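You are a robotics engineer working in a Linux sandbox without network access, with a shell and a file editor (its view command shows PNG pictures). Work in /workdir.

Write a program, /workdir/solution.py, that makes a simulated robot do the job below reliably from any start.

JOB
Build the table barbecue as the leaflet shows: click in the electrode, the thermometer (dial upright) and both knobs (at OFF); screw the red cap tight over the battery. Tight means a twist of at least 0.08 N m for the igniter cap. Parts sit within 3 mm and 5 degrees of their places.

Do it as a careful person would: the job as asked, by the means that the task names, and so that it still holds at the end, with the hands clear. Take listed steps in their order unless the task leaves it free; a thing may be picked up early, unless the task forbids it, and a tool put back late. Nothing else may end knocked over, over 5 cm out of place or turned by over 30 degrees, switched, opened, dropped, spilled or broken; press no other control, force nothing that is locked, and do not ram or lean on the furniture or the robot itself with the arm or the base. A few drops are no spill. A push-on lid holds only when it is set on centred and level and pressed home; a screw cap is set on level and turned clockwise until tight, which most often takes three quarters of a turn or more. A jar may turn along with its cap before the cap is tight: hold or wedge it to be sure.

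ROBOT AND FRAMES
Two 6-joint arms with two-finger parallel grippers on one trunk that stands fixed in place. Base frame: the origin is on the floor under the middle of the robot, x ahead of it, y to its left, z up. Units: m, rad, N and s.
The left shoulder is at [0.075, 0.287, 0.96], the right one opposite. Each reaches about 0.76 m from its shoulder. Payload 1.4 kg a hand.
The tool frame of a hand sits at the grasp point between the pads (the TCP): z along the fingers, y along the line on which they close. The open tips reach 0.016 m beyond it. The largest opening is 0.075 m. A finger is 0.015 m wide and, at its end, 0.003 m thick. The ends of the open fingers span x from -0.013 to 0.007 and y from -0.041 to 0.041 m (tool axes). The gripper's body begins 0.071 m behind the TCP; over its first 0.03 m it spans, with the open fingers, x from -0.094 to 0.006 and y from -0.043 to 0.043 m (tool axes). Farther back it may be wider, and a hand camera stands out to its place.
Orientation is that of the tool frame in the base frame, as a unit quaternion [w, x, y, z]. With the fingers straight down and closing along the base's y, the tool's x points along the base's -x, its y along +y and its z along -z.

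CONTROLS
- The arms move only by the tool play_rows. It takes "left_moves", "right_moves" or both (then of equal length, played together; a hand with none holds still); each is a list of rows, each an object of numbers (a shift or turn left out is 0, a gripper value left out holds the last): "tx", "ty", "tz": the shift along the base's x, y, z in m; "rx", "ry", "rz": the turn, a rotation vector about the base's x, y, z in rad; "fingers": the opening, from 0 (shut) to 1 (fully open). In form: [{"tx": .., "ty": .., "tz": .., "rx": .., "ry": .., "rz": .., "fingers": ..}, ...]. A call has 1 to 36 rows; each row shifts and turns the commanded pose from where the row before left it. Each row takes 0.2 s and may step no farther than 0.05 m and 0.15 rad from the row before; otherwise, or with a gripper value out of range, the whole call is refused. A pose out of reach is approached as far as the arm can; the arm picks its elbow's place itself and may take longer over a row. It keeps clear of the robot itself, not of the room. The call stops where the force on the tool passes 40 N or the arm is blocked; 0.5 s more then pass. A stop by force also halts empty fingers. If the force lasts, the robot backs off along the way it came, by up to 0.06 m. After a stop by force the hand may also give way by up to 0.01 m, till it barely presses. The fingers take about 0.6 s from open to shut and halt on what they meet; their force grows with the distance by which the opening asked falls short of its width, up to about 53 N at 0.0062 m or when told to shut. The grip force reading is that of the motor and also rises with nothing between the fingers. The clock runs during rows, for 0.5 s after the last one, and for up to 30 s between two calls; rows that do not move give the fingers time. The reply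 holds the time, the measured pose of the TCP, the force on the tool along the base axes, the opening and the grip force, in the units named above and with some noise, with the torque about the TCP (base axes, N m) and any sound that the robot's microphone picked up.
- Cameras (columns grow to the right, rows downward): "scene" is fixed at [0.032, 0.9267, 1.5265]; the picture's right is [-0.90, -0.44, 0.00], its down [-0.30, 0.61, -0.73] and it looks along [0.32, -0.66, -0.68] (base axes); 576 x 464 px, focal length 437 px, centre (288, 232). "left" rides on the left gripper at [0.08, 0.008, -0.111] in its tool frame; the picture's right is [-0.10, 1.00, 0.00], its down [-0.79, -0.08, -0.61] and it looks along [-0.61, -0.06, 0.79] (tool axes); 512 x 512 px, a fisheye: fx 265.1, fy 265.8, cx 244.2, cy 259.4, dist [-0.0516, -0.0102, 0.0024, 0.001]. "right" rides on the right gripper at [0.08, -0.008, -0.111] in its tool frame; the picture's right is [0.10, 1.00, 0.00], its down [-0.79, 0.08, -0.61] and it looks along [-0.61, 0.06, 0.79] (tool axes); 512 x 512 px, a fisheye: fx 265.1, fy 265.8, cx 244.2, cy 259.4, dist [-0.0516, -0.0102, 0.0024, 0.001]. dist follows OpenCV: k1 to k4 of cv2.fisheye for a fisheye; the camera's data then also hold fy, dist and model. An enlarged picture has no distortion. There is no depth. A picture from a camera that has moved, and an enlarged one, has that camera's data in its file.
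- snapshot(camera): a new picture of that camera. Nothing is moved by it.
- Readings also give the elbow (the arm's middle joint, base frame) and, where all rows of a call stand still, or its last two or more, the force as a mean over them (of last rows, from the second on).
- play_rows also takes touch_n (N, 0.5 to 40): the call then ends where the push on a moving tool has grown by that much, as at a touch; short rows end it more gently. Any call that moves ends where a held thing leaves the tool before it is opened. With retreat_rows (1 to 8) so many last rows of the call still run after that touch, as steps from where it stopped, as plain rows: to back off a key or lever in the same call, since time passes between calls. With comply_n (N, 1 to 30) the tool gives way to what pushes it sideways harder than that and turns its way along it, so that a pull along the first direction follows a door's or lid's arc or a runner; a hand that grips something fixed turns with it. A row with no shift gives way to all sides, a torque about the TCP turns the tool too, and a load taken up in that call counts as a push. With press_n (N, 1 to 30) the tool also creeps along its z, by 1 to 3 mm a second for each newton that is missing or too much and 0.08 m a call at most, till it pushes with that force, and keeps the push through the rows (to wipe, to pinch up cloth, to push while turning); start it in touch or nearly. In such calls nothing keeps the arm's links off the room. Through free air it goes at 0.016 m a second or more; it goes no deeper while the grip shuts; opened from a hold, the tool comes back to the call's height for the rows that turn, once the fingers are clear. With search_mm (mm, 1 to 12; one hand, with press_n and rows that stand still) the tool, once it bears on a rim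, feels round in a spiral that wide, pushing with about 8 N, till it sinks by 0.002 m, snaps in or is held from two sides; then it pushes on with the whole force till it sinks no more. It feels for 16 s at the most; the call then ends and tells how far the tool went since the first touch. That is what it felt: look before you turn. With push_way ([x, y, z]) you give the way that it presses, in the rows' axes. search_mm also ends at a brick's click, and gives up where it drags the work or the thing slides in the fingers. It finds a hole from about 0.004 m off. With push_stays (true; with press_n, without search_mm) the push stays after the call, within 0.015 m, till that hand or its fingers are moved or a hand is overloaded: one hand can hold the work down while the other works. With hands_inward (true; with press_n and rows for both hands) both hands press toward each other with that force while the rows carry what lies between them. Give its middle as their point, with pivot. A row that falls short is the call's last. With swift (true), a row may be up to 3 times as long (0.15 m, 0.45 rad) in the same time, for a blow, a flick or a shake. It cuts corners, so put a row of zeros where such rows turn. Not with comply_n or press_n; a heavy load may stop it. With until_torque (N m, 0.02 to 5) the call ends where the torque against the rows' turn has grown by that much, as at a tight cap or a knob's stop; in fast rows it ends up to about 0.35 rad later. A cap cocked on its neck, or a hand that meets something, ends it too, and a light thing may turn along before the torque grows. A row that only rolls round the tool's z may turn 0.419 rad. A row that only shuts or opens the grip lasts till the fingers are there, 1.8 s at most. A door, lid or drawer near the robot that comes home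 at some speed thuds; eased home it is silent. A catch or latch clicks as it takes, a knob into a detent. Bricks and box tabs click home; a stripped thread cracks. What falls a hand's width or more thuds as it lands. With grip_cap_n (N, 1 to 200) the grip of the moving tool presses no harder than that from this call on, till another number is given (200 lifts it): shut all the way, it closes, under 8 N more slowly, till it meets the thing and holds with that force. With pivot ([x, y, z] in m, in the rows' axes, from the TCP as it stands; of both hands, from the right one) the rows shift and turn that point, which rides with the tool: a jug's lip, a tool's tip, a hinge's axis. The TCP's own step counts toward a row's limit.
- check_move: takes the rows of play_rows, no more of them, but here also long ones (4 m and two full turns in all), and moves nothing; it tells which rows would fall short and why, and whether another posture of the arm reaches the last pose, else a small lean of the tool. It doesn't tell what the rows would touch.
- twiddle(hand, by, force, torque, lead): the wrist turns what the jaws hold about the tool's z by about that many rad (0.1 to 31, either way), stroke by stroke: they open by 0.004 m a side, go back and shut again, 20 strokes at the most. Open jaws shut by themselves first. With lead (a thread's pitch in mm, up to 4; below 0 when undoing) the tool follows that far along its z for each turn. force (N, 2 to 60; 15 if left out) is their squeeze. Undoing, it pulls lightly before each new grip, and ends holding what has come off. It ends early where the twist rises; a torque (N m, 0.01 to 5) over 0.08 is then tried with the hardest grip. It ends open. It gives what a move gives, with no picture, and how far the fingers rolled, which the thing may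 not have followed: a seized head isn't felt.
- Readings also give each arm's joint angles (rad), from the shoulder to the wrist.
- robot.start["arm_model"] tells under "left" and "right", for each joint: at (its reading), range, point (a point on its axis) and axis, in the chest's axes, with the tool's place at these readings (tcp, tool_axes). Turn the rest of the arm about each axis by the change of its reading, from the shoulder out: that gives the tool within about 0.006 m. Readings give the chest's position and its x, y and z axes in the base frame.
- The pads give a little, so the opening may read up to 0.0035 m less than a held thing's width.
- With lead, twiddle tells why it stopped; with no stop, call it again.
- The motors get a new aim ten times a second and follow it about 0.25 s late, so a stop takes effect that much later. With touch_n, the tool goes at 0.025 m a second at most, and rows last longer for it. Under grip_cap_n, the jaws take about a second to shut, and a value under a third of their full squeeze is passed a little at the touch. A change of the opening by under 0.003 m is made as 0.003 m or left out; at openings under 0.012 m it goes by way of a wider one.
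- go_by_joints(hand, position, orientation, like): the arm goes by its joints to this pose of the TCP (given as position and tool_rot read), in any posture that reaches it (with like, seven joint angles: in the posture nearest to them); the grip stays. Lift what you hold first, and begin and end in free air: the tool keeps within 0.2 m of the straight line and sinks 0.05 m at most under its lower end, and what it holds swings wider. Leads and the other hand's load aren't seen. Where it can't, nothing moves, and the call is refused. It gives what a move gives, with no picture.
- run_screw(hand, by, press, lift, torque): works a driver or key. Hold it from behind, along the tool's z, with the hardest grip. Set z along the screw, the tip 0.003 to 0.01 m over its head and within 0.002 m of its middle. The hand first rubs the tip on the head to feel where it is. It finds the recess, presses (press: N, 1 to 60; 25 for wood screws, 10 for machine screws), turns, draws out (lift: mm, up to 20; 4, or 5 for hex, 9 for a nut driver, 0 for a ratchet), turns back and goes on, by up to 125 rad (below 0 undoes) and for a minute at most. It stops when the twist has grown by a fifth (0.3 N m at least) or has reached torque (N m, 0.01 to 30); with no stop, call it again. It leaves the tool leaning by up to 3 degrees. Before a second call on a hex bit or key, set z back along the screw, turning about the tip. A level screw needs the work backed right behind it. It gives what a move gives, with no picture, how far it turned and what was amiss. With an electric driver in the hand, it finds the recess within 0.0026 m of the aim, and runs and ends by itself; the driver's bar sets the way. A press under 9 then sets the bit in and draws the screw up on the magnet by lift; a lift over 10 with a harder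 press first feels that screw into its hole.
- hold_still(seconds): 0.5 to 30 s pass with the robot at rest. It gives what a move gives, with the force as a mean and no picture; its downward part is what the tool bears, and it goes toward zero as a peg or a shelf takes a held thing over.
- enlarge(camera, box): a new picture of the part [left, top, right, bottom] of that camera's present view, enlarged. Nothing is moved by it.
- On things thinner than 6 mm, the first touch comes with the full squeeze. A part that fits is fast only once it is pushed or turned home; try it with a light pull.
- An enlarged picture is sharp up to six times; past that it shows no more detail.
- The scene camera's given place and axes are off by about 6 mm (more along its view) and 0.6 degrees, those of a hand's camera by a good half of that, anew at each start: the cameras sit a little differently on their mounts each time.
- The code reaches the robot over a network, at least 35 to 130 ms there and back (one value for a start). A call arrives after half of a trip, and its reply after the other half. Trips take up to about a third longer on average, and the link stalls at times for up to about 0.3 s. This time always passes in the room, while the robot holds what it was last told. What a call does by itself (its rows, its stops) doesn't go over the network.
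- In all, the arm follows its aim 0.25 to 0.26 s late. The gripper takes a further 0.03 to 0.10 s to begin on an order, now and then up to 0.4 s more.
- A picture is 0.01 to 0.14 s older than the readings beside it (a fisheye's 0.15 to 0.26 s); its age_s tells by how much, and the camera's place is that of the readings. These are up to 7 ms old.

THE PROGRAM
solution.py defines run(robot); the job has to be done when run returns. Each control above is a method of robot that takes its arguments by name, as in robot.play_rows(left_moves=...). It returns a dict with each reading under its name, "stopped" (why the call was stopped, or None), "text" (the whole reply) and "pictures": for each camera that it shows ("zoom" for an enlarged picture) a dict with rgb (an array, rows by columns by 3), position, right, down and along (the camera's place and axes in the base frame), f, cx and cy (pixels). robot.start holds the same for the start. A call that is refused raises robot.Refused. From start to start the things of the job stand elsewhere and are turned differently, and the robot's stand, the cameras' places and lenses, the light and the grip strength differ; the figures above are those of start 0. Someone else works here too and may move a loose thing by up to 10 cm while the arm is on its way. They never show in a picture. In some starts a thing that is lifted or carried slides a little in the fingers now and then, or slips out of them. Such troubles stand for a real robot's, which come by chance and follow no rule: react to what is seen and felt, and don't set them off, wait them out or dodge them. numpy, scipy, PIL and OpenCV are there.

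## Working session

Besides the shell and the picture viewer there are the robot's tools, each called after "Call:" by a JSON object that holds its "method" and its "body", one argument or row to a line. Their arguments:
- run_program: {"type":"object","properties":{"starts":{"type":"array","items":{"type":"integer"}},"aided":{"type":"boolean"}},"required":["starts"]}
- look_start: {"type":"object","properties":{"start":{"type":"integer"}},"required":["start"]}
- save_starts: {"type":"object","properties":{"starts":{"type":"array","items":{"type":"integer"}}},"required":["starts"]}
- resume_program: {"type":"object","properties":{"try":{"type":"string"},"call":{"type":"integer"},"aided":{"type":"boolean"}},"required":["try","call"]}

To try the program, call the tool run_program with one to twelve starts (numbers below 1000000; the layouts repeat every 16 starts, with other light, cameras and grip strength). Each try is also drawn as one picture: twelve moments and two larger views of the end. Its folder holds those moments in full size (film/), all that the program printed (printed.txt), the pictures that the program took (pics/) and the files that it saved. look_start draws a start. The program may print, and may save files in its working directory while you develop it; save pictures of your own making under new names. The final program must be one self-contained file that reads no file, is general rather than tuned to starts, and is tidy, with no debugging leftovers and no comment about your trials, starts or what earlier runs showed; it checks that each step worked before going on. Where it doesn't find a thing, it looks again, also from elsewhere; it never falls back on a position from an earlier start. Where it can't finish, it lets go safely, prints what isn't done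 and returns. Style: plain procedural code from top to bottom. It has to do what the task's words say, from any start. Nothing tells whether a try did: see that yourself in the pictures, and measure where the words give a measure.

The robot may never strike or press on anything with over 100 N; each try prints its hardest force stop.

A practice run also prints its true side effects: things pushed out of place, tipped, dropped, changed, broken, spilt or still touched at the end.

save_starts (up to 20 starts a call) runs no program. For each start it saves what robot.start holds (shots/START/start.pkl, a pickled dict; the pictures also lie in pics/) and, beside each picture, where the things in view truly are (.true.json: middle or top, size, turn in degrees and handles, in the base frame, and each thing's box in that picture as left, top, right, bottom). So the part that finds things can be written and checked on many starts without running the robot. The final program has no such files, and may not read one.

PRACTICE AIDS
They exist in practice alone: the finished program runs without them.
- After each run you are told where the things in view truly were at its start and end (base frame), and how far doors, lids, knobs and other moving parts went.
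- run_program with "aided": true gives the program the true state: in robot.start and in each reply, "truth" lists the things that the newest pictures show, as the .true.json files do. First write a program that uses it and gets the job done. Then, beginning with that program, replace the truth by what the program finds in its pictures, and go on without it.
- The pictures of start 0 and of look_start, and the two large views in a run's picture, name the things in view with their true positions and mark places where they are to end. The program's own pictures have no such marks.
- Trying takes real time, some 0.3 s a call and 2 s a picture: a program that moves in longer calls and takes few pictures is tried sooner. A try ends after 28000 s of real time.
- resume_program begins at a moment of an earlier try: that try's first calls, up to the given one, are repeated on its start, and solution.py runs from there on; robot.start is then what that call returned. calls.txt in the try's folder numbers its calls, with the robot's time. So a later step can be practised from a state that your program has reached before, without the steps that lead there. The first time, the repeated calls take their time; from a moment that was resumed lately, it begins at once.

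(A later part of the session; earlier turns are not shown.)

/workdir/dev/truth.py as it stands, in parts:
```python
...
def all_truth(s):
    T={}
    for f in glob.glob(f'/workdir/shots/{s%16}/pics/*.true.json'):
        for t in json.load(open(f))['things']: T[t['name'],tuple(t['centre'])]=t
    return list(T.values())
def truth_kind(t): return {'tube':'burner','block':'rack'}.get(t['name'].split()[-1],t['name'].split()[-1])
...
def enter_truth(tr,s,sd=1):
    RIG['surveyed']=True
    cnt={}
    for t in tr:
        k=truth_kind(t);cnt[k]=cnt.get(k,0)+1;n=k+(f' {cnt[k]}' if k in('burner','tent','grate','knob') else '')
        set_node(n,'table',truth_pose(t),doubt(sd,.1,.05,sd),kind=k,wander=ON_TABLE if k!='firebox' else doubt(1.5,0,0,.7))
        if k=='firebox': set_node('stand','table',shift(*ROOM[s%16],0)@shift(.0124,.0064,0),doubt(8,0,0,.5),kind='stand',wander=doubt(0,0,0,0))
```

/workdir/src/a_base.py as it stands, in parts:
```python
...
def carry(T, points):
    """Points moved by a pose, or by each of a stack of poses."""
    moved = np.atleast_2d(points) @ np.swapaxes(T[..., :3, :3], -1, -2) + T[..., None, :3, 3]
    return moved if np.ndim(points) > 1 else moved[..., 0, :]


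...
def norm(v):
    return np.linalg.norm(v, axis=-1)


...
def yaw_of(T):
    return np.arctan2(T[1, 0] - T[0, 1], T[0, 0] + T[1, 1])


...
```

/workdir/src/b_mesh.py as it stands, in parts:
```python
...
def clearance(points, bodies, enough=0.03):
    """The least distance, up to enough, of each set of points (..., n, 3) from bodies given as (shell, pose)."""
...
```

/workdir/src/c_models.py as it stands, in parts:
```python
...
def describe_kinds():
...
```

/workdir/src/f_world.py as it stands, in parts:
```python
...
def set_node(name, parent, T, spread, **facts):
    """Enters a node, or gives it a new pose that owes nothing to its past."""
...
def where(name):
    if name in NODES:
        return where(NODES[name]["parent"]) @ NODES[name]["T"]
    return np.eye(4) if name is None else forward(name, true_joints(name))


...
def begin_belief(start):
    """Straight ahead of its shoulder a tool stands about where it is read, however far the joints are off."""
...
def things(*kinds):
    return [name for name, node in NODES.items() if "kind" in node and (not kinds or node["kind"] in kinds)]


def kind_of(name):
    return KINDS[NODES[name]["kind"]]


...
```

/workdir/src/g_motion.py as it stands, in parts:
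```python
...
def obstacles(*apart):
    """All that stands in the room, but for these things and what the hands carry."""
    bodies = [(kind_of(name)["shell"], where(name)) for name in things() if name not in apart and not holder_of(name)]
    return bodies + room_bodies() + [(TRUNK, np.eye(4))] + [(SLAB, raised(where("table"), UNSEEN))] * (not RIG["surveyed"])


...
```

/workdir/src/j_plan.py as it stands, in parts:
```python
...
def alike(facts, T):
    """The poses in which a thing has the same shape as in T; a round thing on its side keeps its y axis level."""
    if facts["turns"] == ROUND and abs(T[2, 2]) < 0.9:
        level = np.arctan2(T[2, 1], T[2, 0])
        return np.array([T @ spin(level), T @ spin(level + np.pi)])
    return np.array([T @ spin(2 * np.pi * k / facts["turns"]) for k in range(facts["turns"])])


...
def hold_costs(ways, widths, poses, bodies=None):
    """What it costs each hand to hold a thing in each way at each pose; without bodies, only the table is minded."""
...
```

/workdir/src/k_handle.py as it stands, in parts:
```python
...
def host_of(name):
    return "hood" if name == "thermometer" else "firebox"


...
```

```bash
cd /workdir && cat src/k_handle.py src/l_turn.py; cat dev/rt.py
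```

```text
# ---------------------------------------------------------------- taking and laying down

SEATED = doubt(1, 1, 1, 1)


def look_at(name, hand):
    """A wide picture for the surroundings and the thing; whether it is where it is believed to be."""
    lens = picture(hand)
    observe("firebox", lens)
    return observe(name, lens)


def look_closely(name, hand):
    return observe(name, picture(hand, corners_of(name)))


def opening_for(name, plan):
    """The widest opening, up to the usual one, that the neighbours leave room for."""
    tools, bodies = (where(name) @ plan["tool"])[None], obstacles(name)
    gaps = plan["width"] + np.linspace(kind_of(name)["slack"], 7 * MM, 4)
    return gaps[np.argmin([hand_crowding(tools, gap, bodies)[0] + 0.15 * k for k, gap in enumerate(gaps)])]


def way_out(hand, T, lift, gap, name):
    """Two poses that lead from T into the open: a little up, then up and aside if there is more room that way."""
    dots, bodies = hand_at(gap)["shell"]["dots"], obstacles(name)
    if holder_of(name):
        dots = np.vstack([dots, carry(NODES[name]["T"], kind_of(name)["shell"]["dots"][::2])])
    first = raised(T, min(lift, 0.012))
    asides = [(0, 0)] + [(r * np.cos(a), r * np.sin(a)) for r in (0.008, 0.018) for a in np.arange(8) * np.pi / 4]
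    ends = np.array([shift(x, y, lift) @ T for x, y in asides])
    room = np.minimum(clearance(carry(ends, dots), bodies, 0.012), clearance(carry((first + ends) / 2, dots), bodies, 0.012))
    reach = np.minimum(arm_room(hand, joints_for(hand, ends)), 0.1)
    return first, ends[np.argmax(room + 0.2 * reach - 0.25 * norm(np.array(asides)))]


def take(name, plan):
    hand, gap = plan["hand"], opening_for(name, plan)
    pad = carry(inverse(plan["tool"]), plan["point"])[None]

    def approach():
        T = where(name) @ plan["tool"]
        return (T,) + way_out(hand, T, lift_at(where(name)), gap, name)

    travel(hand, approach()[2], gap=gap)
    if not any([look_at(name, hand), look_closely(name, hand)]):
        raise Trouble("it is not where it was")
    home_in(hand, approach()[2], pad, 2.5 * MM, tries=3)
    glide(hand, approach()[1], 0.2, wait=2)
    look_closely(name, hand)
    T, low, high = approach()
    home_in(hand, low, pad, 1.2 * MM, 3 * DEG, 2 * DEG, 3)
    lower(hand, T, pad, 0.004)
    set_fingers(hand, 0, kind_of(name)["squeeze"])
    if abs(ARMS[hand]["gap"] - plan["width"]) > 5 * MM:
        set_fingers(hand, gap)
        glide(hand, low, 0.2, wait=0)
        glide(hand, high)
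        raise Trouble("the fingers missed it")
    lift = lift_at(where(name))
    note_grip(name, hand, plan)
    for T in way_out(hand, where(hand), lift, ARMS[hand]["gap"], name):
        glide(hand, T, 0.25, wait=2)
    check_load(name, picture(hand, corners_of(name)))


def note_grip(name, hand, plan):
    """The jaws centre and square what they hold; it can still slide and turn between the pads."""
    T = inverse(where(hand)) @ where(name)
    point = carry(T, plan["point"]) * (1, 0, 1)
    R = rot(np.cross(T[:3, :3] @ plan["tool"][:3, 1], (0, 1, 0))) @ T[:3, :3]
    T = pose(R, point - R @ plan["point"])
    arm = lever(T[:3, 3] - point)
    set_node(name, hand, T, arm @ np.diag([MM, 0.5 * MM, MM, 1.5 * DEG, 2 * DEG, 1.5 * DEG]), point=plan["point"],
             width=plan["width"], wander=arm @ np.diag([2 * MM, 0.3 * MM, 2 * MM, DEG, 4 * DEG, DEG]))


def check_load(name, lens):
    hand = holder_of(name)
    if ARMS[hand]["gap"] < NODES[name]["width"] - 6 * MM:
        raise Trouble("it slipped out")
    if observe(name, lens) is False and not observe(name, lens, 3):
        raise Trouble("it has shifted in the fingers")


def let_go(name, host, slack):
    hand = holder_of(name)
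    reparent(name, host)
    set_fingers(hand, NODES[name]["width"] + slack)
    loosen(name, SEATED)
    NODES[name]["wander"] = SEATED
    for T in way_out(hand, where(hand), lift_at(where(name)), ARMS[hand]["gap"], name):
        glide(hand, T, 0.15, wait=2)


def tool_for(name, host, seat, height):
    """The tool's pose that holds the thing this high over a seat in the host's frame."""
    return raised(where(host) @ seat, height) @ inverse(NODES[name]["T"])


def set_down(name, host, seat):
    """Stands the held thing on a flat place."""
    hand = holder_of(name)
    travel(hand, tool_for(name, host, seat, 0.03))
    lens = picture(hand)
    observe("firebox", lens)
    check_load(name, lens)
    foot = NODES[name]["T"][None, :3, 3]
    home_in(hand, tool_for(name, host, seat, 0.03), foot, 3 * MM, tries=2)
    glide(hand, tool_for(name, host, seat, 0.007), 0.2, wait=2)
    lower(hand, tool_for(name, host, seat, -0.008), foot, 0.002)
    let_go(name, host, 9 * MM)
    T = NODES[name]["T"]
    T = pose(rot(np.cross(T[:3, :3] @ seat[2, :3], UP)) @ T[:3, :3], (T[0, 3], T[1, 3], seat[2, 3]))
    set_node(name, host, T, doubt(3, 0.1, 0.1, 3), wander=ON_TABLE)
    if not look_at(name, hand):
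        raise Trouble("it is not where it was put")


def seating(places, gate, home, twist, press=0, depth=-4):
    """Where a part goes in its host's frame (mm); the height over that at which it is lined up, the height under which
    it has found its way in and the height to aim at; how exactly it has to be turned; the force that clicks it home."""
    return dict(seats=[shift(*np.array(place) * MM) for place in places], gate=gate * MM, home=home * MM,
                depth=depth * MM, twist=twist * DEG, press=press)


SEATS = {
    "electrode": seating([(-52, 0, 39.3)], 13.5, 5.5, 3, 20),
    "cup": seating([(0, 1.1, 29.5)], 12, 4, 0.7),
    "burner": seating([(80, 0, 41), (-80, 0, 41)], 14, 4, 0.5),
    "tent": seating([(0, 0, 72), (80, 0, 72), (-80, 0, 72)], 29, 4, 0.5),
    "grate": seating([(-63, 0, 97.5), (63, 0, 97.5)], 24, 4, 0.4),
    "knob": seating([(-80, -122, 95.5), (80, -122, 95.5)], 17.5, 7, 0.8, 20),
    "battery": seating([(0, -122, 60)], 43.5, 27, 3, depth=5),
    "cap": seating([(0, -122, 95)], 21, 8, 3, depth=0),
    "hood": seating([(0, 0, 108)], 15, 4, 0.5),
    "thermometer": seating([(0, -38, 45)], 28, 20, 1, 20),
}
PROBES = MM * np.array([(0, 0), (0, 0), (1.3, 0), (-1.3, 0), (0, 1.3), (0, -1.3), (2.5, 0), (-2.5, 0)])


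def host_of(name):
    return "hood" if name == "thermometer" else "firebox"


def look_at_seat(name, seat, closely=True):
    hand, host = holder_of(name), host_of(name)
    lens = picture(hand)
    observe(host, lens)
    if closely and kind_of(name)["shell"]["high"][1] < 0.03:
        lens = picture(hand, corners_of(name))
    check_load(name, lens)


def line_up(name, seat, height, tolerance, lean):
    """Looks and corrects in turn until the held part is over its seat."""
    hand, twist = holder_of(name), SEATS[NODES[name]["kind"]]["twist"]
    for turn in range(4):
        look_at_seat(name, seat, closely=turn == 0)
        aim, foot = tool_for(name, host_of(name), seat, height), NODES[name]["T"][None, :3, 3]
        if home_in(hand, aim, foot, tolerance * (1 + turn / 5), lean, twist, 3):
            return


def seat_error(name, seat):
    return step_to(seat, inverse(where(host_of(name))) @ where(name))


def feed_in(name, seat):
    """Lowers the held part into its seat; where it comes to rest on a rim, it is lifted and tried a little aside."""
    hand, host, rule = holder_of(name), host_of(name), SEATS[NODES[name]["kind"]]
    lift = max(lift_at(where(host) @ seat), rule["gate"] + 0.008)
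    travel(hand, tool_for(name, host, seat, lift))
    line_up(name, seat, lift, 2 * MM, 1.2 * DEG)
    glide(hand, tool_for(name, host, seat, rule["gate"] + MM), 0.2, wait=2)
    across = (inverse(where(host)) @ where(hand))[:2, 1]
    for ahead, aside in PROBES:
        tried = shift(*aside * across + ahead * across[::-1] * (1, -1), 0) @ seat
        line_up(name, tried, rule["gate"], 0.65 * MM, 2.5 * DEG)
        foot = NODES[name]["T"][None, :3, 3]
        lower(hand, tool_for(name, host, tried, rule["depth"]), foot)
        look_at_seat(name, seat)
        height = seat_error(name, seat)[2]
        if height < rule["home"]:
            return
        if height < rule["gate"] - 7 * MM:
            glide(hand, raised(where(hand), rule["gate"] + 5 * MM - height), 0.1)
            glide(hand, tool_for(name, host, seat, rule["gate"] + MM), 0.1)
        else:
            shove(hand, foot, max(rule["gate"] - height, 3 * MM) * UP)
    raise Trouble("it does not go in")


def press_home(name, seat):
    hand, force = holder_of(name), SEATS[NODES[name]["kind"]]["press"]
    for push in (force, 1.5 * force):
        RIG["heard"] = ""
        play(hand, [{}] * 15, press_n=push, push_way=[0, 0, -1])
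        play(hand, [{}] * 6, press_n=1, push_way=[0, 0, -1])
        look_at_seat(name, seat)
        if "snap" in RIG["heard"]:
            return
    raise Trouble("it does not click")


def put_in(name, seat):
    hand = holder_of(name)
    feed_in(name, seat)
    if SEATS[NODES[name]["kind"]]["press"]:
        press_home(name, seat)
    let_go(name, host_of(name), 7 * MM)
    look_at(name, hand)
    look_closely(name, hand)


def fit_part(name, seats):
    for _ in range(4):
        plan = plan_move(name, host_of(name), seats)
        if plan["cost"] >= NEVER:
            raise Trouble("no way to hold it")
        if not holder_of(name):
            take(name, plan)
        if plan["seated"]:
            return put_in(name, plan["pose"])
        set_down(name, plan["host"], plan["pose"])


# ---------------------------------------------------------------- turning what stands in its seat

THREAD = 2 * MM
TIGHT = 0.13


def orbit(name, tool, angles):
    """The poses of a tool when it has gone round the upright axis of a thing by these angles."""
    point = where(name)[:3, 3]
    return np.array([shift(*point) @ spin(a) @ shift(*-point) @ tool for a in angles])


def free_turn(name, hand, tool, wanted):
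    """How much of a turn round the thing the arm has room for, starting from this pose."""
    angles = np.linspace(0, wanted, 2 + int(abs(wanted) / 0.05))
    tools = orbit(name, tool, angles)
    q = joints_for(hand, tools)
    dots = hand_at(NODES[name]["width"] + 0.01)["shell"]["dots"]
    room = np.minimum(arm_room(hand, q) / 0.1, clearance(carry(tools, dots), obstacles(name)) / 0.004)
    fine = (room >= min(room[0], 1)) & (clearance(forearm_points(hand, np.nan_to_num(q)), room_bodies()) > 0.01)
    return angles[max(np.argmin(np.r_[fine, False]) - 1, 0)]


def go_round(name, hand, angle, sink=0.0, pace=0.7):
    shares = np.linspace(0, 1, 2 + int(abs(angle) / 0.03))
    tools = orbit(name, where(hand), angle * shares)
    tools[:, 2, 3] -= sink * shares
    if drive(hand, joints_for(hand, tools), pace, 2):
        raise Trouble("the hand was stopped while it turned")


def reach_back(name, hand, grip, angle):
    """Opens, goes back round the thing and lines up on it again; grip is the tool's pose in the thing's frame."""
    set_fingers(hand, NODES[name]["width"] + 0.012)
    go_round(name, hand, free_turn(name, hand, where(hand), angle))
    for _ in range(2):
        observe(host_of(name), picture(hand))
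        aim = where(name) @ grip
        aim = orbit(name, aim, [yaw_of(where(hand) @ inverse(aim))])[0]
        if home_in(hand, aim, inverse(grip)[None, :3, 3], MM, 2 * DEG, 9 * DEG, 3):
            break


def screw_tight(name, seat):
    """Turns the cap clockwise, stroke by stroke, till it resists with more than the twist that the leaflet asks for."""
    hand, arm = holder_of(name), ARMS[holder_of(name)]
    grip = pose(pointing(0), (0, 0, 0.024))
    set_node(name, "firebox", raised(seat, 0.003), doubt(0.3, 1, 0.5, 0), wander=doubt(0.3, 1, 0.5, 0))
    readings = []
    for stroke in range(24):
        room = -free_turn(name, hand, where(hand), -2.1 if stroke else -1.05)
        steps = int(np.ceil(room / 0.45))
        for step in range(steps):
            go_round(name, hand, -room / steps, THREAD * room / steps / (2 * np.pi))
            readings.append(arm["torque"][2])
            if len(readings) > 6 and np.median(readings[-3:]) > np.percentile(readings, 30) + TIGHT:
                return
        reach_back(name, hand, grip, 2.1)
        set_fingers(hand, 0, 30)
        if abs(arm["gap"] - NODES[name]["width"]) > 4 * MM:
            raise Trouble("the fingers missed it")
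    raise Trouble("it does not get tight")
import glob,pickle,time,sys,json,traceback,os
for _f in sorted(glob.glob('/workdir/src/[a-z]_*.py')): exec(compile(open(_f).read(),_f,'exec'))
exec(open('/workdir/dev/truth.py').read())
np.set_printoptions(precision=1,suppress=True,linewidth=170)
DEV=dict(calls=0,t=0,truth={},depth=0,pic=0,t0=time.time(),seat=None)
def log(*a):
    with open('log.txt','a') as f: print(f"{DEV['calls']:4d} {DEV['t']:5.0f}"+' '*DEV['depth'],*a,file=f)
def fmt(s): return ' '.join(f'{v:.1f}' for v in s[:3]/MM)+' |'+' '.join(f'{v:.1f}' for v in s[3:]/DEG)
class Proxy:
    def __init__(s,r): s.r=r;s.start=r.start;s.Refused=r.Refused
    def __getattr__(s,n):
        def f(**k):
            rep=getattr(s.r,n)(**k);DEV['calls']+=1;DEV['t']=rep.get('time_s',DEV['t']);DEV['last']=rep
            if rep.get('truth'): DEV['truth']=rep['truth']
            DEV.setdefault('rec',[]).append((DEV['calls'],n,k,{a:b for a,b in rep.items() if a not in('pictures','truth')}))
            if n not in('snapshot','enlarge'):
                h=k.get('hand') or ('left' if 'left_moves' in k else 'right');ex={a:b for a,b in k.items() if 'moves' not in a}
                odd={a:b for a,b in rep.items() if not a.startswith(('left_','right_','chest','stops so','stopped in','hardest')) and 'joints allow' not in a and a not in('text','pictures','time_s','truth') and b}
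                DEV['odd']={a:str(b)[:70] for a,b in odd.items() if a!='stopped'};odd={a:str(b)[:90] for a,b in odd.items()}
                if not DEV.get('quiet'): log('.',n[:4],h[0],len(k.get(h+'_moves',[])),ex or '',np.array(rep[h+'_position'])*1000,'F',np.round(rep.get(h+'_mean force',rep[h+'_force']),1),'g',rep[h+'_finger_gap'],odd or '')
            return rep
        return f
def traced(name,show=lambda *a,**k:'',after=None):
    g=globals();f=g[name]
    def w(*a,**k):
        log(name.upper(),show(*a,**k));DEV['depth']+=1
        try:
            r=f(*a,**k)
            if after: after(r,*a,**k)
            return r
        except Trouble as e: log('TROUBLE',name,e);raise
        finally: DEV['depth']-=1
    g[name]=w
_picture=picture
def flush_picture():
    l=DEV.pop('lens',None)
    if l is None: return
    os.makedirs('ov',exist_ok=True);C=l['C']
    im=l['rgb'].copy();sc=1.5 if 'dist' in l else 1.0
    im=cv2.resize(im,None,fx=sc,fy=sc,interpolation=cv2.INTER_CUBIC)
    for u,col in l['marks']:
        u=(u*sc).astype(int);im[u[:,1],u[:,0]]=col
    if 'dist' in l: im=im[30:560,40:710]
    cv2.imwrite(f"ov/{l['n']:04d}.png",im[...,::-1])
    pickle.dump(l['state'],open(f"ov/{l['n']:04d}.pkl",'wb'))
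def state(): return pickle.dumps(dict(NODES=NODES,ARMS={h:{k:(v if k!='lens' else {a:b for a,b in v.items() if a not in('rgb','tones')}) for k,v in a.items()} for h,a in ARMS.items()},BELIEF=BELIEF,RIG={k:v for k,v in RIG.items() if k not in('robot','views')}))
def picture(hand,around=None):
    flush_picture();l=_picture(hand,around);l['n']=DEV['calls']
    DEV['lens']=dict(l,C=where(hand+' camera'),marks=[],state=(dict(l,truth=DEV['truth']),state()));return l
_sight=sight
def sight(*a,**k):
    DEV['fit']=r=_sight(*a,**k);return r
_observe=observe
def observe(name,lens,*a,**k):
    cam=lens['hand']+' camera';before=inverse(where(cam))@where(name);r=_observe(name,lens,*a,**k);f=DEV['fit'];C=where(cam)
    if r is not None:
        log('see',name,lens.get('n'),'W' if 'dist' in lens else 'Z',r,f"{f['score']:.2f} {f['count']}",fmt(step_to(C@before,where(name))))
        if DEV.get('lens',{}).get('n')==lens.get('n'):
            B=inverse(C);e=edge_points(lens,kind_of(name)['mesh'],B@where(name),[(m,B@S) for m,S in in_the_way(name)],3)
            DEV['lens']['marks'].append((e['pixel'],(255,0,0) if not r else (255,255,0) if name in('firebox',) else (255,0,255)))
    return r
def true_rel(name,host):
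    T={}
    for n in(name,host):
        c=[t for t in DEV['truth'] if truth_kind(t)==NODES[n]['kind']]
        if not c: return None
        T[n]=min((truth_pose(t) for t in c),key=lambda A:norm(A[:3,3]-(inverse(where('table'))@where(n))[:3,3]))
    return inverse(T[host])@T[name]
def tell(name,seat):
    T=true_rel(name,host_of(name))
    log('SEAT',name,'believed',fmt(seat_error(name,seat)),' true','' if T is None else f"{(T[:3,3]-seat[:3,3])/MM} tilt {tilt_of(T)/DEG:.0f} yaw {wrap(yaw_of(T)-yaw_of(seat))/DEG:.0f}")
def save(tag):
    log('friction',*[ARMS[h]['friction']/DEG*10 for h in HANDS]);flush_picture();os.makedirs('st',exist_ok=True);open(f"st/{DEV['calls']}.pkl",'wb').write(state());log('SAVE',tag,f"real {time.time()-DEV['t0']:.0f}")
def restore(path):
    d=pickle.load(open(path,'rb'))
    RIG['surveyed']=True
    for k,v in d.items(): globals()[k].update(v)
    for a in ARMS.values(): a.setdefault('flank',np.zeros(6));a.setdefault('lag',np.zeros(6))
    DEV['calls']=int(os.path.basename(path)[:-4])
traced('travel',lambda h,T,*a,**k:f'{h} {np.round(T[:3,3]*1000)} tilt {180-tilt_of(T)/DEG:.0f}')
traced('take',lambda n,p:f"{n} {p['hand']} cost {p['cost']:.1f}",lambda r,n,p:(log('held',fmt(step_to(inverse(p['tool']),NODES[n]['T']))),save('took '+n)))
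traced('set_down',lambda n,h,s:f'{n} {h} {s[:3,3]*1000}',lambda r,n,*a:save('down '+n))
traced('put_in',lambda n,s:n,lambda r,n,s:(tell(n,s),save('put '+n)))
_las=look_at_seat
def look_at_seat(n,s,*a,**k): _las(n,s,*a,**k);tell(n,s)
traced('let_go',lambda n,*a:n)
def _wrap_aim(name):
    f=globals()[name]
    def w(hand,aim,points,*a,**k):
        old=DEV.get('aim');DEV['aim']=aim;c=DEV['calls'];b=offset_to(hand,aim,points);DEV['depth']+=2
        try: r=f(hand,aim,points,*a,**k)
        finally: DEV['depth']-=2;DEV['aim']=old
        log(name,DEV['calls']-c,'calls',-b/MM,'->',-offset_to(hand,aim,points)/MM,'rot',step_to(aim,where(hand))[3:]/DEG);return r
    globals()[name]=w
_wrap_aim('home_in');_wrap_aim('lower')
_shove=shove
def shove(hand,points,move,wrist=(0,0,0)):
    q0=DEV.get('quiet');DEV['quiet']=True;p=carry(where(hand),points).mean(0);_shove(hand,points,move,wrist);DEV['quiet']=q0;aim=DEV.get('aim')
    log('>',move/MM,*(['w',np.array(wrist)/DEG] if any(wrist) else []),'did',(carry(where(hand),points).mean(0)-p)/MM,*(['at',-offset_to(hand,aim,points)/MM] if aim is not None else []),'F',ARMS[hand]['force'],DEV['odd'] or '')
def aided_start(robot,s):
    begin_belief(robot.start);enter_truth(all_truth(s),s,2)
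    for h in HANDS: log('fingers',h,find_own_fingers(h,dict(ARMS[h]['lens'],hand=h)))
    for i,(h,x,y,turn) in enumerate([('left',-.24,0,0),('left',-.37,-.13,-.4),('left',-.36,.28,0),('left',-.22,-.02,-.9),('right',-.25,-.05,.3),('right',-.36,-.2,0),('right',-.17,-.26,0)]):
        travel(h,view_of(h,carry(where('stand'),np.array([x,y,.03])),turn));l=picture(h)
        observe('firebox',l,1,16 if i in(0,4) else 5)
        for k in('grate','hood','cap','knob','cup','tent'):
            for n in things(k): observe(n,l)
        log('fingers',h,find_own_fingers(h,l))
    for h in HANDS: log(h,ARMS[h]['errors'][:9]/DEG,fmt(step_to(ARMS[h]['mount'],NODES[h+' camera']['T'])))
    save('survey')
def dev_run(robot,job):
    RIG['robot']=Proxy(robot);describe_kinds()
    try: job(RIG['robot'])
    except Exception: log(traceback.format_exc());print(traceback.format_exc()[-60:])
    finally: flush_picture();pickle.dump(DEV.get('rec'),open('rec.pkl','wb'))
def layout(): return int(os.getcwd().split('start')[-1].split('_')[0])%16
def restore_ov(run,n):
    l,st=pickle.load(open(glob.glob(f'/workdir/runs/{run}*')[0]+f'/ov/{n:04d}.pkl','rb'))
    for k,v in pickle.loads(st).items(): globals()[k].update(v)
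    DEV['calls']=n

def mid_of(k,T): return carry(T,(KINDS[k]['shell']['low']+KINDS[k]['shell']['high'])/2)
def truth_error(k,T):
    TT=[(truth_kind(t),raised(truth_pose(t),.74)) for t in list(DEV['truth'])+all_truth(layout())]
    if things('firebox') and k!='firebox': T=next(A for a,A in TT if a=='firebox')@inverse(where('firebox'))@T
    c=[A for a,A in TT if a==k]
    if not c: return np.nan,np.nan
    A=min(c,key=lambda A:norm(mid_of(k,A)-mid_of(k,T)));lie=abs(A[2,2])<.9
    return norm(mid_of(k,A)-mid_of(k,T))/MM,(np.arccos(np.clip(A[:3,2]@T[:3,2],-1,1)) if KINDS[k]['turns']==ROUND else min(norm(step_to(T,B)[3:]) for B in alike(KINDS[k],A)))/DEG
def REPORT(name,lens,r):
    k=name.split()[0];e,a=truth_error(k,r['T'])
    log('cand',name,lens.get('n'),'Z' if 'box' in lens else 'W',f"m {r['merit']:.2f} s {r['score']:.2f} c {r['colour']:.2f} b {r['bare']:.2f} v {r['shown']:.2f} err {e:.0f} {a:.0f}")
    DEV.setdefault('cands',[]).append(dict(name=name,n=lens.get('n'),zoom='box' in lens,e=e,a=a,**{k:r[k] for k in('merit','score','colour','bare','shown','T','guess')}))
_scan=scan
def scan(h):
    _scan(h);log('stand now',(where('stand')[:2,3]-ROOM[layout()]-np.array([.0124,.0064]))/MM,'missing',len(missing()))
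def real_start(robot):
    begin_belief(robot.start)
    for h in HANDS: log('fingers',h,find_own_fingers(h,dict(ARMS[h]['lens'],hand=h)))
    find_stand();log('stand at',(where('stand')[:2,3]-ROOM[layout()]-np.array([.0124,.0064]))/MM);survey((0,.5,-.5));RIG['surveyed']=True
    save('x');log('FOUND',*['%s %.0f/%.0f;'%((n,)+truth_error(NODES[n]['kind'],where(n))) for n in things() if n!='stand'],'stand',(where('stand')[:2,3]-ROOM[layout()]-np.array([.0124,.0064]))/MM,'MISSING',missing())
    for h in HANDS: log(h,ARMS[h]['errors'][:9]/DEG,fmt(step_to(ARMS[h]['mount'],NODES[h+' camera']['T'])))
    pickle.dump(DEV.get('cands'),open('cands.pkl','wb'));save('survey')
```

```bash
cd /workdir && cat dev/t12.py dev/fake.py dev/t48.py dev/truth.py dev/ed.py; cat lg
```

```text
exec(open('/workdir/dev/core.py').read());exec(open('/workdir/dev/truth.py').read())
describe_kinds()
only=[a for a in sys.argv[1:] if not a.isdigit()]
for s in [int(a) for a in sys.argv[1:] if a.isdigit()]:
    st=pickle.load(open(f'shots/{s}/start.pkl','rb'));begin_belief(st);enter_truth(all_truth(s),s)
    o=[]
    for k in SEATS:
        for n,seat in zip(things(k),SEATS[k]['seats']):
            t=time.time();w=n[:4]+n[-1]*n[-1].isdigit()+':'
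            for i in range(3):
                if only and k not in only: break
                p=plan_move(n,host_of(n),[seat]);R=p['tool'][:3,:3]
                if i==0: c=p['cost']
                if c>=NEVER: w+='XXX';break
                w+=f"{p['hand'][0]}{np.degrees(np.arctan2(-R[2,0],-R[2,2])):.0f}"+('/' if abs(R[2,1])>.3 else '')
                if p['seated']: w+=f'={c:.1f}';break
                w+='>' if p['host']=='table' else '^';set_node(n,p['host'],p['pose'],SEATED)
            if not only or k in only: o.append(w+(f'({time.time()-t:.0f}s)' if time.time()-t>6 else ''))
            set_node(n,host_of(n),seat,SEATED)
    print(s,' '.join(o),flush=True)
# kinematic stand-in for the robot: checks plans and routes offline
import os;os.environ['OPENBLAS_NUM_THREADS']='1'
os.makedirs('/tmp/fake',exist_ok=True)
exec(open('/workdir/dev/rt.py').read())
class Fake:
    Refused=Exception
    def __init__(s,st): s.start=st;s.t=0;s.T={h:pose(Rotation.from_quat(st[h+'_tool_rot'],scalar_first=True).as_matrix(),st[h+'_position']) for h in HANDS};s.g={h:.075 for h in HANDS};s.low=(1,'')
    def play_rows(s,left_moves=(),right_moves=(),**o):
        stop=None
        for h,rows in zip(HANDS,(left_moves,right_moves)):
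            for r in rows:
                st=np.array([r.get(k,0) for k in('tx','ty','tz','rx','ry','rz')]);assert norm(st[:3])<=.05 and norm(st[3:])<=.15
                s.T[h]=nudge(s.T[h],st);s.t+=.2
                if 'fingers' in r: s.g[h]=r['fingers']*.075 or DEV['width']
                if joint_room(joints_for(h,s.T[h]))<0: print('LIMIT',h,joints_for(h,s.T[h]))
        rep=dict(stopped=stop,time_s=s.t,heard='snap' if 'press_n' in o else None)
        for h in HANDS:
            rep.update({h+'_position':s.T[h][:3,3],h+'_tool_rot':Rotation.from_matrix(s.T[h][:3,:3]).as_quat(scalar_first=True),h+'_joint angles':np.insert(joints_for(h,s.T[h]),2,0),h+'_finger_gap':s.g[h],h+'_force':[0,0,0],h+'_wrist_torque':[0,0,0],h+'_gripper_force':0})
        return rep
FRICTION[:]=1e-9;BACKLASH[:]=0
def picture(h,around=None): return dict(hand=h)
def observe(*a,**k): return True
def save(t): pass
def tell(*a): pass
_take=take
def take(n,p): DEV['width']=p['width'];DEV['w']+=p['hand'][0];_take(n,p)
def fake_start(s):
    os.chdir('/tmp/fake');open('log.txt','w');st=pickle.load(open(f'/workdir/shots/{s}/start.pkl','rb'));RIG['robot']=Proxy(Fake(st));NODES.clear();BELIEF['cov']=np.zeros((0,0));begin_belief(st);enter_truth(all_truth(s),s)
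if __name__=='__main__':
    describe_kinds();only=[a for a in sys.argv[1:] if not a.isdigit()]
    for s in [int(a) for a in sys.argv[1:] if a.isdigit()]:
        fake_start(s);o=[]
        for k in SEATS:
            for n,seat in zip(things(k),SEATS[k]['seats']):
                t=time.time();DEV['w']=''
                try:
                    if not only or k in only: fit_part(n,[seat]);o.append(f"{n[:3]}:{DEV['w']}"+(f'({time.time()-t:.0f}s)' if time.time()-t>15 else ''))
                except Trouble as e: o.append(f"{n}:{DEV['w']} **{e}**")
                set_node(n,host_of(n),seat,SEATED)
        print(s,' '.join(o),f"robot {DEV['t']:.0f}s",flush=True)
# offline smoke test of the survey with recorded pictures (zoom = the wide picture again)
import os;os.environ['OPENBLAS_NUM_THREADS']='1'
import sys;S=int(sys.argv[1]);os.makedirs(f'/tmp/x_start{S}',exist_ok=True);os.chdir(f'/tmp/x_start{S}');open('log.txt','w')
exec(open('/workdir/dev/rt.py').read());describe_kinds()
d=pickle.load(open(f'/workdir/dev/cal{S}.pkl','rb'));begin_belief(d['start'])
class R:
    def snapshot(s,camera): return d['start']
RIG['robot']=R()
def travel(*a): pass
def picture(h,around=None): return dict(CUR,**({'box':0} if around is not None else {}))
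for h in HANDS: find_own_fingers(h,dict(ARMS[h]['lens'],hand=h))
find_stand()
for v in d['views']:
    CUR=l=v['lens'];h=l['hand'];ARMS[h]['gap']=l['gap'];note_pose(h,shift(*-ARMS[h]['errors'][FOOT])@forward(h,l['q']));note_pose(other(h),PARKED[other(h)]);scan(h)
print('FOUND',*['%s %.0f/%.0f;'%((n,)+truth_error(NODES[n]['kind'],where(n))) for n in things() if n!='stand'],missing())
ROOM={0:(.716,.203),1:(.766,.253),2:(.766,.253),3:(.766,.203),4:(.766,.203),5:(.716,.103),6:(.616,.253),7:(.716,.203),8:(.766,.203),9:(.666,.203),10:(.716,.203),11:(.716,.253),12:(.666,.253),13:(.716,.153),14:(.716,.253),15:(.716,.203)}
STAND={0:(.232,.028),1:(.257,.013),2:(.28,.02),3:(.243,-.015),4:(.261,-.03),5:(.22,.003),6:(.209,.008),7:(.287,-.02),8:(.25,.013),9:(.218,.02),10:(.222,-.018),11:(.241,.036),12:(.252,.002),13:(.248,-.026),14:(.233,.024),15:(.24,-.018)}
def all_truth(s):
    T={}
    for f in glob.glob(f'/workdir/shots/{s%16}/pics/*.true.json'):
        for t in json.load(open(f))['things']: T[t['name'],tuple(t['centre'])]=t
    return list(T.values())
def truth_kind(t): return {'tube':'burner','block':'rack'}.get(t['name'].split()[-1],t['name'].split()[-1])
def truth_pose(t):
    k=truth_kind(t);T=pose(rot_z(t['yaw']*DEG),[*t['centre'][:2],t['foot_top_z'][0]-.74])
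    if k=='firebox': T=T@shift(0,.0305,0)
    if k=='knob': T=T@shift(0,-.001,0)
    if k in('electrode','thermometer','battery'): T=pose(rot_z(t['yaw']*DEG)@rot_y(t['tilt']*DEG),np.array(t['centre'])-[0,0,.74])@shift(0,0,-t['size'][2]/2)
    elif t.get('tilt',0)>2: T=T@pose(rot_y(t['tilt']*DEG))
    return T
def enter_truth(tr,s,sd=1):
    RIG['surveyed']=True
    cnt={}
    for t in tr:
        k=truth_kind(t);cnt[k]=cnt.get(k,0)+1;n=k+(f' {cnt[k]}' if k in('burner','tent','grate','knob') else '')
        set_node(n,'table',truth_pose(t),doubt(sd,.1,.05,sd),kind=k,wander=ON_TABLE if k!='firebox' else doubt(1.5,0,0,.7))
        if k=='firebox': set_node('stand','table',shift(*ROOM[s%16],0)@shift(.0124,.0064,0),doubt(8,0,0,.5),kind='stand',wander=doubt(0,0,0,0))
def sub(f,a,b):
    f='/workdir/'+(f if '.' in f else 'src/'+f+'.py');s=open(f).read();assert s.count(a)==1,(f,a,s.count(a));open(f,'w').write(s.replace(a,b))
def redef(f,name,text):
    """replace a top-level def by new text"""
    import re
    f='/workdir/'+(f if '.' in f else 'src/'+f+'.py');s=open(f).read();m=re.search(r'^def '+name+r'\(.*?(?=^\S|\Z)',s,re.S|re.M);assert m,name
    tail='\n\n\n' if m.end()<len(s) else '\n\n\n'
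    open(f,'w').write(s[:m.start()]+(text.strip('\n')+tail if text.strip() else '')+s[m.end():])
#!/bin/bash
# lg RUN [from] [to] : condensed log
f=$(ls -d /workdir/runs/$1*|head -1)/log.txt
awk -v a=${2:-0} -v b=${3:-99999} '($1+0>=a && $1+0<=b) || $1 !~ /^[0-9]+$/' $f | sed 's/  */ /g; s/\[ /[/g; s/ \]/]/g' | cut -c1-${W:-150}
```

```bash
cd /workdir && (time python dev/t12.py 0 1 2 3 4 5 6 7 > /tmp/p1.txt 2>&1 &) ; time python dev/t12.py 8 9 10 11 12 13 14 15 > /tmp/p2.txt 2>&1; sleep 5; cat /tmp/p1.txt /tmp/p2.txt
```

```text
0 elec:r85^l-0=2.0 cup:l-10>l10=2.3 burn1:r10>l10=3.3 burn2:r15>l5=3.2 tent1:l45=1.5 tent2:r20>l15=4.1 tent3:r15>l10=4.0 grat1:l10=0.0 grat2:l10=0.1 knob1:l-0=0.0 knob2:r30=0.4 batt:XXX cap:r-0>l-0=2.0 hood:l40>l0/=3.7 ther:r55=1.4
1 elec:l135>r85^l-10=7.5 cup:l25>l15=4.4 burn1:r40>l20=4.6 burn2:r25>l10=3.9 tent1:l40=2.9 tent2:r35>l15=5.0 tent3:r45>l15=5.6 grat1:l15=0.1 grat2:l20=0.2 knob1:l-0=0.0 knob2:l-0=0.0 batt:XXX cap:r-0>l-0=2.0 hood:l60>l0/=4.7 ther:r-135>l-40=3.9
2 elec:l-100>r85^l-5=4.1 cup:l15=0.1 burn1:r20>l10=3.9 burn2:r35>l10=3.9 tent1:l35=2.4 tent2:r30>l15=4.5 tent3:XXX grat1:l15=0.1 grat2:l15=0.1 knob1:l-0=0.0 knob2:r40=0.6 batt:XXX cap:l-0=1.1 hood:l0/=1.0 ther:r-135>l-40=3.9
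3 elec:l65^l20=6.1 cup:l20=0.3 burn1:r5>l25=4.2 burn2:r40>l10=4.5 tent1:XXX tent2:r35>l20=5.3 tent3:r30>l15=4.7 grat1:l20=0.2 grat2:l25=0.2 knob1:l20=0.2 knob2:r40=1.2 batt:XXX cap:r-0>l-0=2.0 hood:l50>l0/=4.3 ther:l25=0.3
4 elec:r-90>r85^l0=4.1 cup:l25=0.4 burn1:XXX burn2:r30>l5=3.4 tent1:l30=1.2 tent2:XXX tent3:r25>l5=4.2 grat1:l-0=0.0 grat2:XXX knob1:l-0=0.0 knob2:l40=0.7 batt:XXX cap:r-0>l-0=2.1 hood:l-10/>l15=3.2 ther:l35=0.5
5 elec:r85^l15=2.1 cup:l15=1.5 burn1:r30=2.4 burn2:r30>l5=4.0 tent1:XXX tent2:r15>l20=5.9 tent3:r10>l15=4.3 grat1:l15=0.1 grat2:l30=0.4 knob1:l-0=0.0 knob2:r-0=0.0 batt:r-35=2.8 cap:l-0=0.0 hood:l-0/=1.0 ther:r40=0.7
6 elec:l-0=0.0 cup:l-0=0.5 burn1:r40>l5=5.1 burn2:r35>l5=4.0 tent1:l-0=1.4 tent2:l20=2.2 tent3:l20=2.5 grat1:l-0=0.0 grat2:l-0=0.0 knob1:l-0=0.0 knob2:l-0=0.3 batt:XXX cap:r-5>l-0=2.0 hood:l0/=1.0 ther:r-50>l-5=3.0
7 elec:l-55^l0=2.5 cup:l10=0.0 burn1:r-0>l5=2.8 burn2:r20>l5=3.2 tent1:l25=1.3 tent2:r30>l5=4.3 tent3:r25>l5=4.2 grat1:l-0=0.0 grat2:l5=0.0 knob1:l-0=0.0 knob2:l-0=0.0 batt:r-35=3.9 cap:r-0>l-0=2.0 hood:l0/=1.0 ther:l25=0.3
8 elec:l20=0.2 cup:l20=0.2 burn1:r25>l25=4.3 burn2:r20>l10=4.2 tent1:l30=1.3 tent2:r35>l20=5.3 tent3:r25>l15=4.5 grat1:l20=0.2 grat2:l25=0.2 knob1:l-0=0.0 knob2:l30=0.4 batt:XXX cap:r-0>l-0=2.0 hood:l0/=1.0 ther:l55=1.3
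9 elec:r-95>r85^l-0=4.3 cup:l20=0.4 burn1:r40>l5=3.8 burn2:r5>l5=3.1 tent1:l25=2.5 tent2:l20=3.8 tent3:r5>l5=3.9 grat1:l-0=0.0 grat2:l-0=0.0 knob1:l-20=0.2 knob2:r20=0.2 batt:XXX cap:r-0>l-0=2.0 hood:l0/=1.0 ther:l-10=0.1
10 elec:l80^l-0=2.0 cup:l10=0.0 burn1:r10>l10=3.3 burn2:r10>l5=3.1 tent1:l50>l10=10.9 tent2:r20>l15=4.1 tent3:r15>l5=4.0 grat1:l5=0.0 grat2:l15=0.1 knob1:l20=0.2 knob2:l-0=0.0 batt:XXX cap:r-0>l-0=2.0 hood:l0/=1.0 ther:l35=0.5
11 elec:r85^l0=2.0 cup:l15=0.2 burn1:r10>l5=2.9 burn2:r10>l5=3.1 tent1:XXX tent2:r25>l10=4.2 tent3:r15>l5=4.0 grat1:l5=0.0 grat2:l5=0.0 knob1:l-0=0.0 knob2:r20=0.2 batt:XXX cap:l-0=0.2 hood:l0/=1.0 ther:l50=1.0
12 elec:l80^l-0=2.8 cup:l10=0.0 burn1:r30>l5=3.5 burn2:r20>l5=3.3 tent1:l45=2.7 tent2:l20=2.5 tent3:r10>l5=3.9 grat1:l-0=0.0 grat2:l-0=0.0 knob1:l-0=0.0 knob2:l-0=0.0 batt:XXX cap:l-20>l-0=3.0 hood:l0/=1.0 ther:l30=0.5
13 elec:r-90>l85^l-5=4.2 cup:l15=0.1 burn1:r10>l20=4.1 burn2:r45>l5=4.4 tent1:l25=0.3 tent2:r20>l15=4.5 tent3:r10>l10=4.1 grat1:l10=0.0 grat2:l20=0.2 knob1:l-0=0.0 knob2:l30=0.4 batt:XXX cap:r-0>l-0=2.0 hood:l35>l0/=3.6 ther:r50=1.1
14 elec:l100>l80^l15=4.2 cup:l-5=1.3 burn1:r10>l5=2.9 burn2:r15>l30=5.8 tent1:l15=1.8 tent2:l20=4.1 tent3:r25>l-0=6.2 grat1:l-10=0.1 grat2:l-0=0.0 knob1:l20=0.2 knob2:l-0=0.0 batt:l-35=3.1 cap:l-0=1.0 hood:l5/=1.0 ther:l25=0.2
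15 elec:l70^l0=3.9 cup:l10=1.2 burn1:r15>l10=4.0 burn2:r10>l5=3.2 tent1:l30=0.7 tent2:r20>l15=4.5 tent3:r15>l5=4.3 grat1:l5=0.0 grat2:l15=0.1 knob1:l-0=0.0 knob2:l-0=0.0 batt:XXX cap:r-0>l-0=2.0 hood:l0/=1.0 ther:l20=0.2
real	1m10.206s
user	1m6.285s
sys	0m3.258s

real	1m10.533s
user	1m6.843s
sys	0m2.979s
```

View /workdir/start0/pics/000_scene.png

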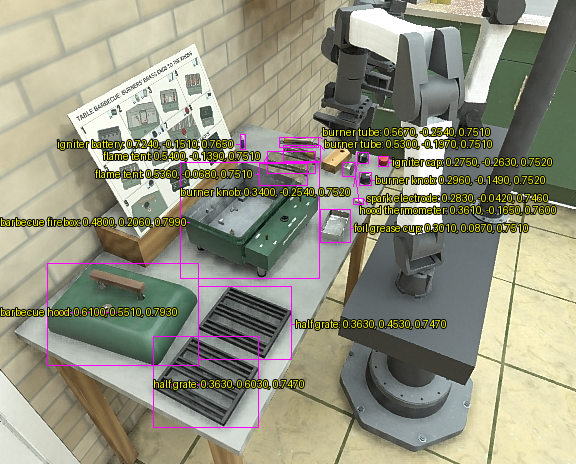

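```bash
cd /workdir && cat > dev/t50.py <<'EOF'
exec(open('/workdir/dev/core.py').read());exec(open('/workdir/dev/truth.py').read())
describe_kinds()
np.set_printoptions(precision=1,suppress=True,linewidth=170)
def setup(s,name):
    NODES.clear();BELIEF['cov']=np.zeros((0,0))
    st=pickle.load(open(f'shots/{s}/start.pkl','rb'));begin_belief(st);enter_truth(all_truth(s),s)
    for k in SEATS:
        for n,seat in zip(things(k),SEATS[k]['seats']):
            if n==name: return seat
            set_node(n,host_of(n),seat,SEATED)
if __name__=='__main__':
  for s,name in [(2,'tent 3'),(3,'tent 1'),(4,'burner 1'),(4,'tent 2'),(4,'grate 2'),(5,'tent 1'),(11,'tent 1'),(10,'tent 1')]:
    seat=setup(s,name);f=kind_of(name);b=obstacles(name)
    first=hold_costs(f['tools'],f['widths'],alike(f,where(name)),b);last=hold_costs(f['tools'],f['widths'],where('firebox')@alike(f,seat),b)
    fr=hold_costs(f['tools'],f['widths'],alike(f,where(name)));lr=hold_costs(f['tools'],f['widths'],where('firebox')@alike(f,seat))
    print(s,name,where(name)[:3,3]*1000,round(yaw_of(where(name))/DEG),'first',first.min((1,2)),'reach only',fr.min((1,2)),'last',last.min((1,2)),'reach only',lr.min((1,2)),'firebox',where('firebox')[:2,3]*1000,round(yaw_of(where('firebox'))/DEG))
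    for n in things():
        if n!=name and norm(where(n)[:2,3]-where(name)[:2,3])<.25 and NODES[n]['parent']=='table': print('    ',n,where(n)[:2,3]*1000,round(yaw_of(where(n))/DEG),'gap',round(1000*float(clearance(carry(where(name),f['shell']['dots'])[None],[(kind_of(n)['shell'],where(n))],.1)[0])))
EOF
python dev/t50.py
```

```text
2 tent 3 [ 749. -113.  740.] -100 first [1000. 1000.] reach only [1000. 1000.] last [   1.9 1000. ] reach only [   0. 1000.] firebox [536.5 250.5] -89
3 tent 1 [606.  17. 740.] -88 first [1000. 1000.] reach only [0. 0.] last [   0. 1000.] reach only [   0. 1000.] firebox [559.5 202.5] -89
     firebox [559.5 202.5] -89 gap 34
     tent 2 [607. -58.] -85 gap 21
     tent 3 [ 616. -144.] -82 gap 100
     battery [375.  -3.] -64 gap 100
     cap [ 546. -210.] 86 gap 100
     thermometer [ 428.1 -148.9] 93 gap 100
4 burner 1 [ 574. -210.  740.] -92 first [1000.    0.] reach only [1000.    0.] last [1000. 1000.] reach only [1000. 1000.] firebox [508.4 251.5] 3
     burner 2 [ 640. -262.] 94 gap 30
     tent 1 [564.  39.] -100 gap 100
     tent 2 [613. -61.] -99 gap 100
     tent 3 [ 603. -144.] -86 gap 23
     battery [376. -80.] -99 gap 100
     knob 2 [ 361.3 -170.3] -132 gap 100
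     cap [ 381. -251.] 160 gap 100
     thermometer [ 460. -148.] -92 gap 48
4 tent 2 [613. -61. 740.] -99 first [0. 0.] reach only [0. 0.] last [1000. 1000.] reach only [1000. 1000.] firebox [508.4 251.5] 3
     tent 3 [ 603. -144.] -86 gap 16
     battery [376. -80.] -99 gap 100
     thermometer [ 460. -148.] -92 gap 84
4 grate 2 [394. 430. 740.] -92 first [   0. 1000.] reach only [   0. 1000.] last [1000. 1000.] reach only [1000. 1000.] firebox [508.4 251.5] 3
     firebox [508.4 251.5] 3 gap 30
     hood [595. 513.] -90 gap 30
5 tent 1 [540. -87. 740.] -90 first [1000. 1000.] reach only [0. 0.] last [0.  0.1] reach only [0. 0.] firebox [523.5  95.1] -88
     firebox [523.5  95.1] -88 gap 29
     tent 2 [ 548. -172.] -89 gap 34
     tent 3 [ 556. -246.] -95 gap 100
     knob 2 [ 357.4 -144.9] 24 gap 95
     thermometer [ 399. -237.] -90 gap 100
11 tent 1 [540.  13. 740.] -90 first [1000. 1000.] reach only [0. 0.] last [   0. 1000.] reach only [   0. 1000.] firebox [481.4 197.3] -95
     firebox [481.4 197.3] -95 gap 25
     tent 2 [558. -67.] -88 gap 28
     tent 3 [ 540. -139.] -90 gap 100
10 tent 1 [541.  31. 740.] -92 first [4.7 4.7] reach only [0. 0.] last [   0. 1000.] reach only [   0. 1000.] firebox [509.5 215.6] -87
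     firebox [509.5 215.6] -87 gap 29
     tent 2 [541. -69.] -91 gap 49
     tent 3 [ 543. -146.] -92 gap 100
     knob 1 [402.2 -93. ] 166 gap 100
     thermometer [ 404. -178.] -89 gap 100
```

```bash
cd /workdir && cat > dev/t51.py <<'EOF'
exec(open('/workdir/dev/core.py').read());exec(open('/workdir/dev/truth.py').read())
for s in range(16):
    tr=all_truth(s)
    t=[t for t in tr if truth_kind(t)=='thermometer'][0];r=[t for t in tr if truth_kind(t)=='rack']
    print(s,t['centre'],t['foot_top_z'],t['yaw'],t.get('tilt'),[(x['centre'],x['yaw']) for x in r], [k for k in t if k not in('centre','foot_top_z','yaw','tilt','name','size','box')])
EOF
python dev/t51.py; ls runs | tail -30; grep -l "SEAT thermometer" runs/*/log.txt; cat dev/fs.sh
```

```text
0 [0.361, -0.165, 0.76] [0.732, 0.787] -97.0 90 [] []
1 [0.439, 0.018, 0.758] [0.74, 0.775] -106.0 180 [] []
2 [0.433, -0.032, 0.758] [0.74, 0.775] -31.0 180 [] []
3 [0.428, -0.147, 0.763] [0.743, 0.783] 93.0 6 [] []
4 [0.46, -0.148, 0.764] [0.746, 0.781] -92.0 0 [] []
5 [0.399, -0.237, 0.764] [0.746, 0.781] -90.0 0 [] []
6 [0.304, -0.203, 0.752] [0.722, 0.781] -159.0 52 [] []
7 [0.324, -0.199, 0.758] [0.74, 0.776] 179.0 0 [] []
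8 [0.48, -0.239, 0.763] [0.744, 0.783] 32.0 5 [] []
9 [0.366, -0.116, 0.764] [0.746, 0.781] -86.0 0 [] []
10 [0.404, -0.178, 0.764] [0.746, 0.781] -89.0 0 [] []
11 [0.387, -0.27, 0.758] [0.74, 0.776] 143.0 0 [] []
12 [0.338, -0.217, 0.758] [0.74, 0.776] -65.0 0 [] []
13 [0.356, -0.236, 0.752] [0.719, 0.784] 59.0 52 [] []
14 [0.411, -0.129, 0.764] [0.746, 0.781] -84.0 0 [] []
15 [0.348, -0.157, 0.758] [0.74, 0.776] 6.0 0 [] []
021_start6
022_start6
023_start6
024_start6
025_start6
026_start12
026_start6
027_start12
027_start6
028_start12
028_start6
029_start6
030_start12
030_start6
031_start12
032_start12
033_start12
034_start12
035_start12
036_start12
037_start17
037_start22
038_start17
038_start21
038_start22
038_start30
039_start17
039_start21
039_start22
039_start30
runs/027_start12/log.txt
#!/bin/bash
for d in /workdir/runs/$1*; do b=$(basename $d); echo "== $b"; W=400 /workdir/lg $b | grep -E 'stand at|FOUND|TROUBLE|Error|SAVE survey' ; done
```

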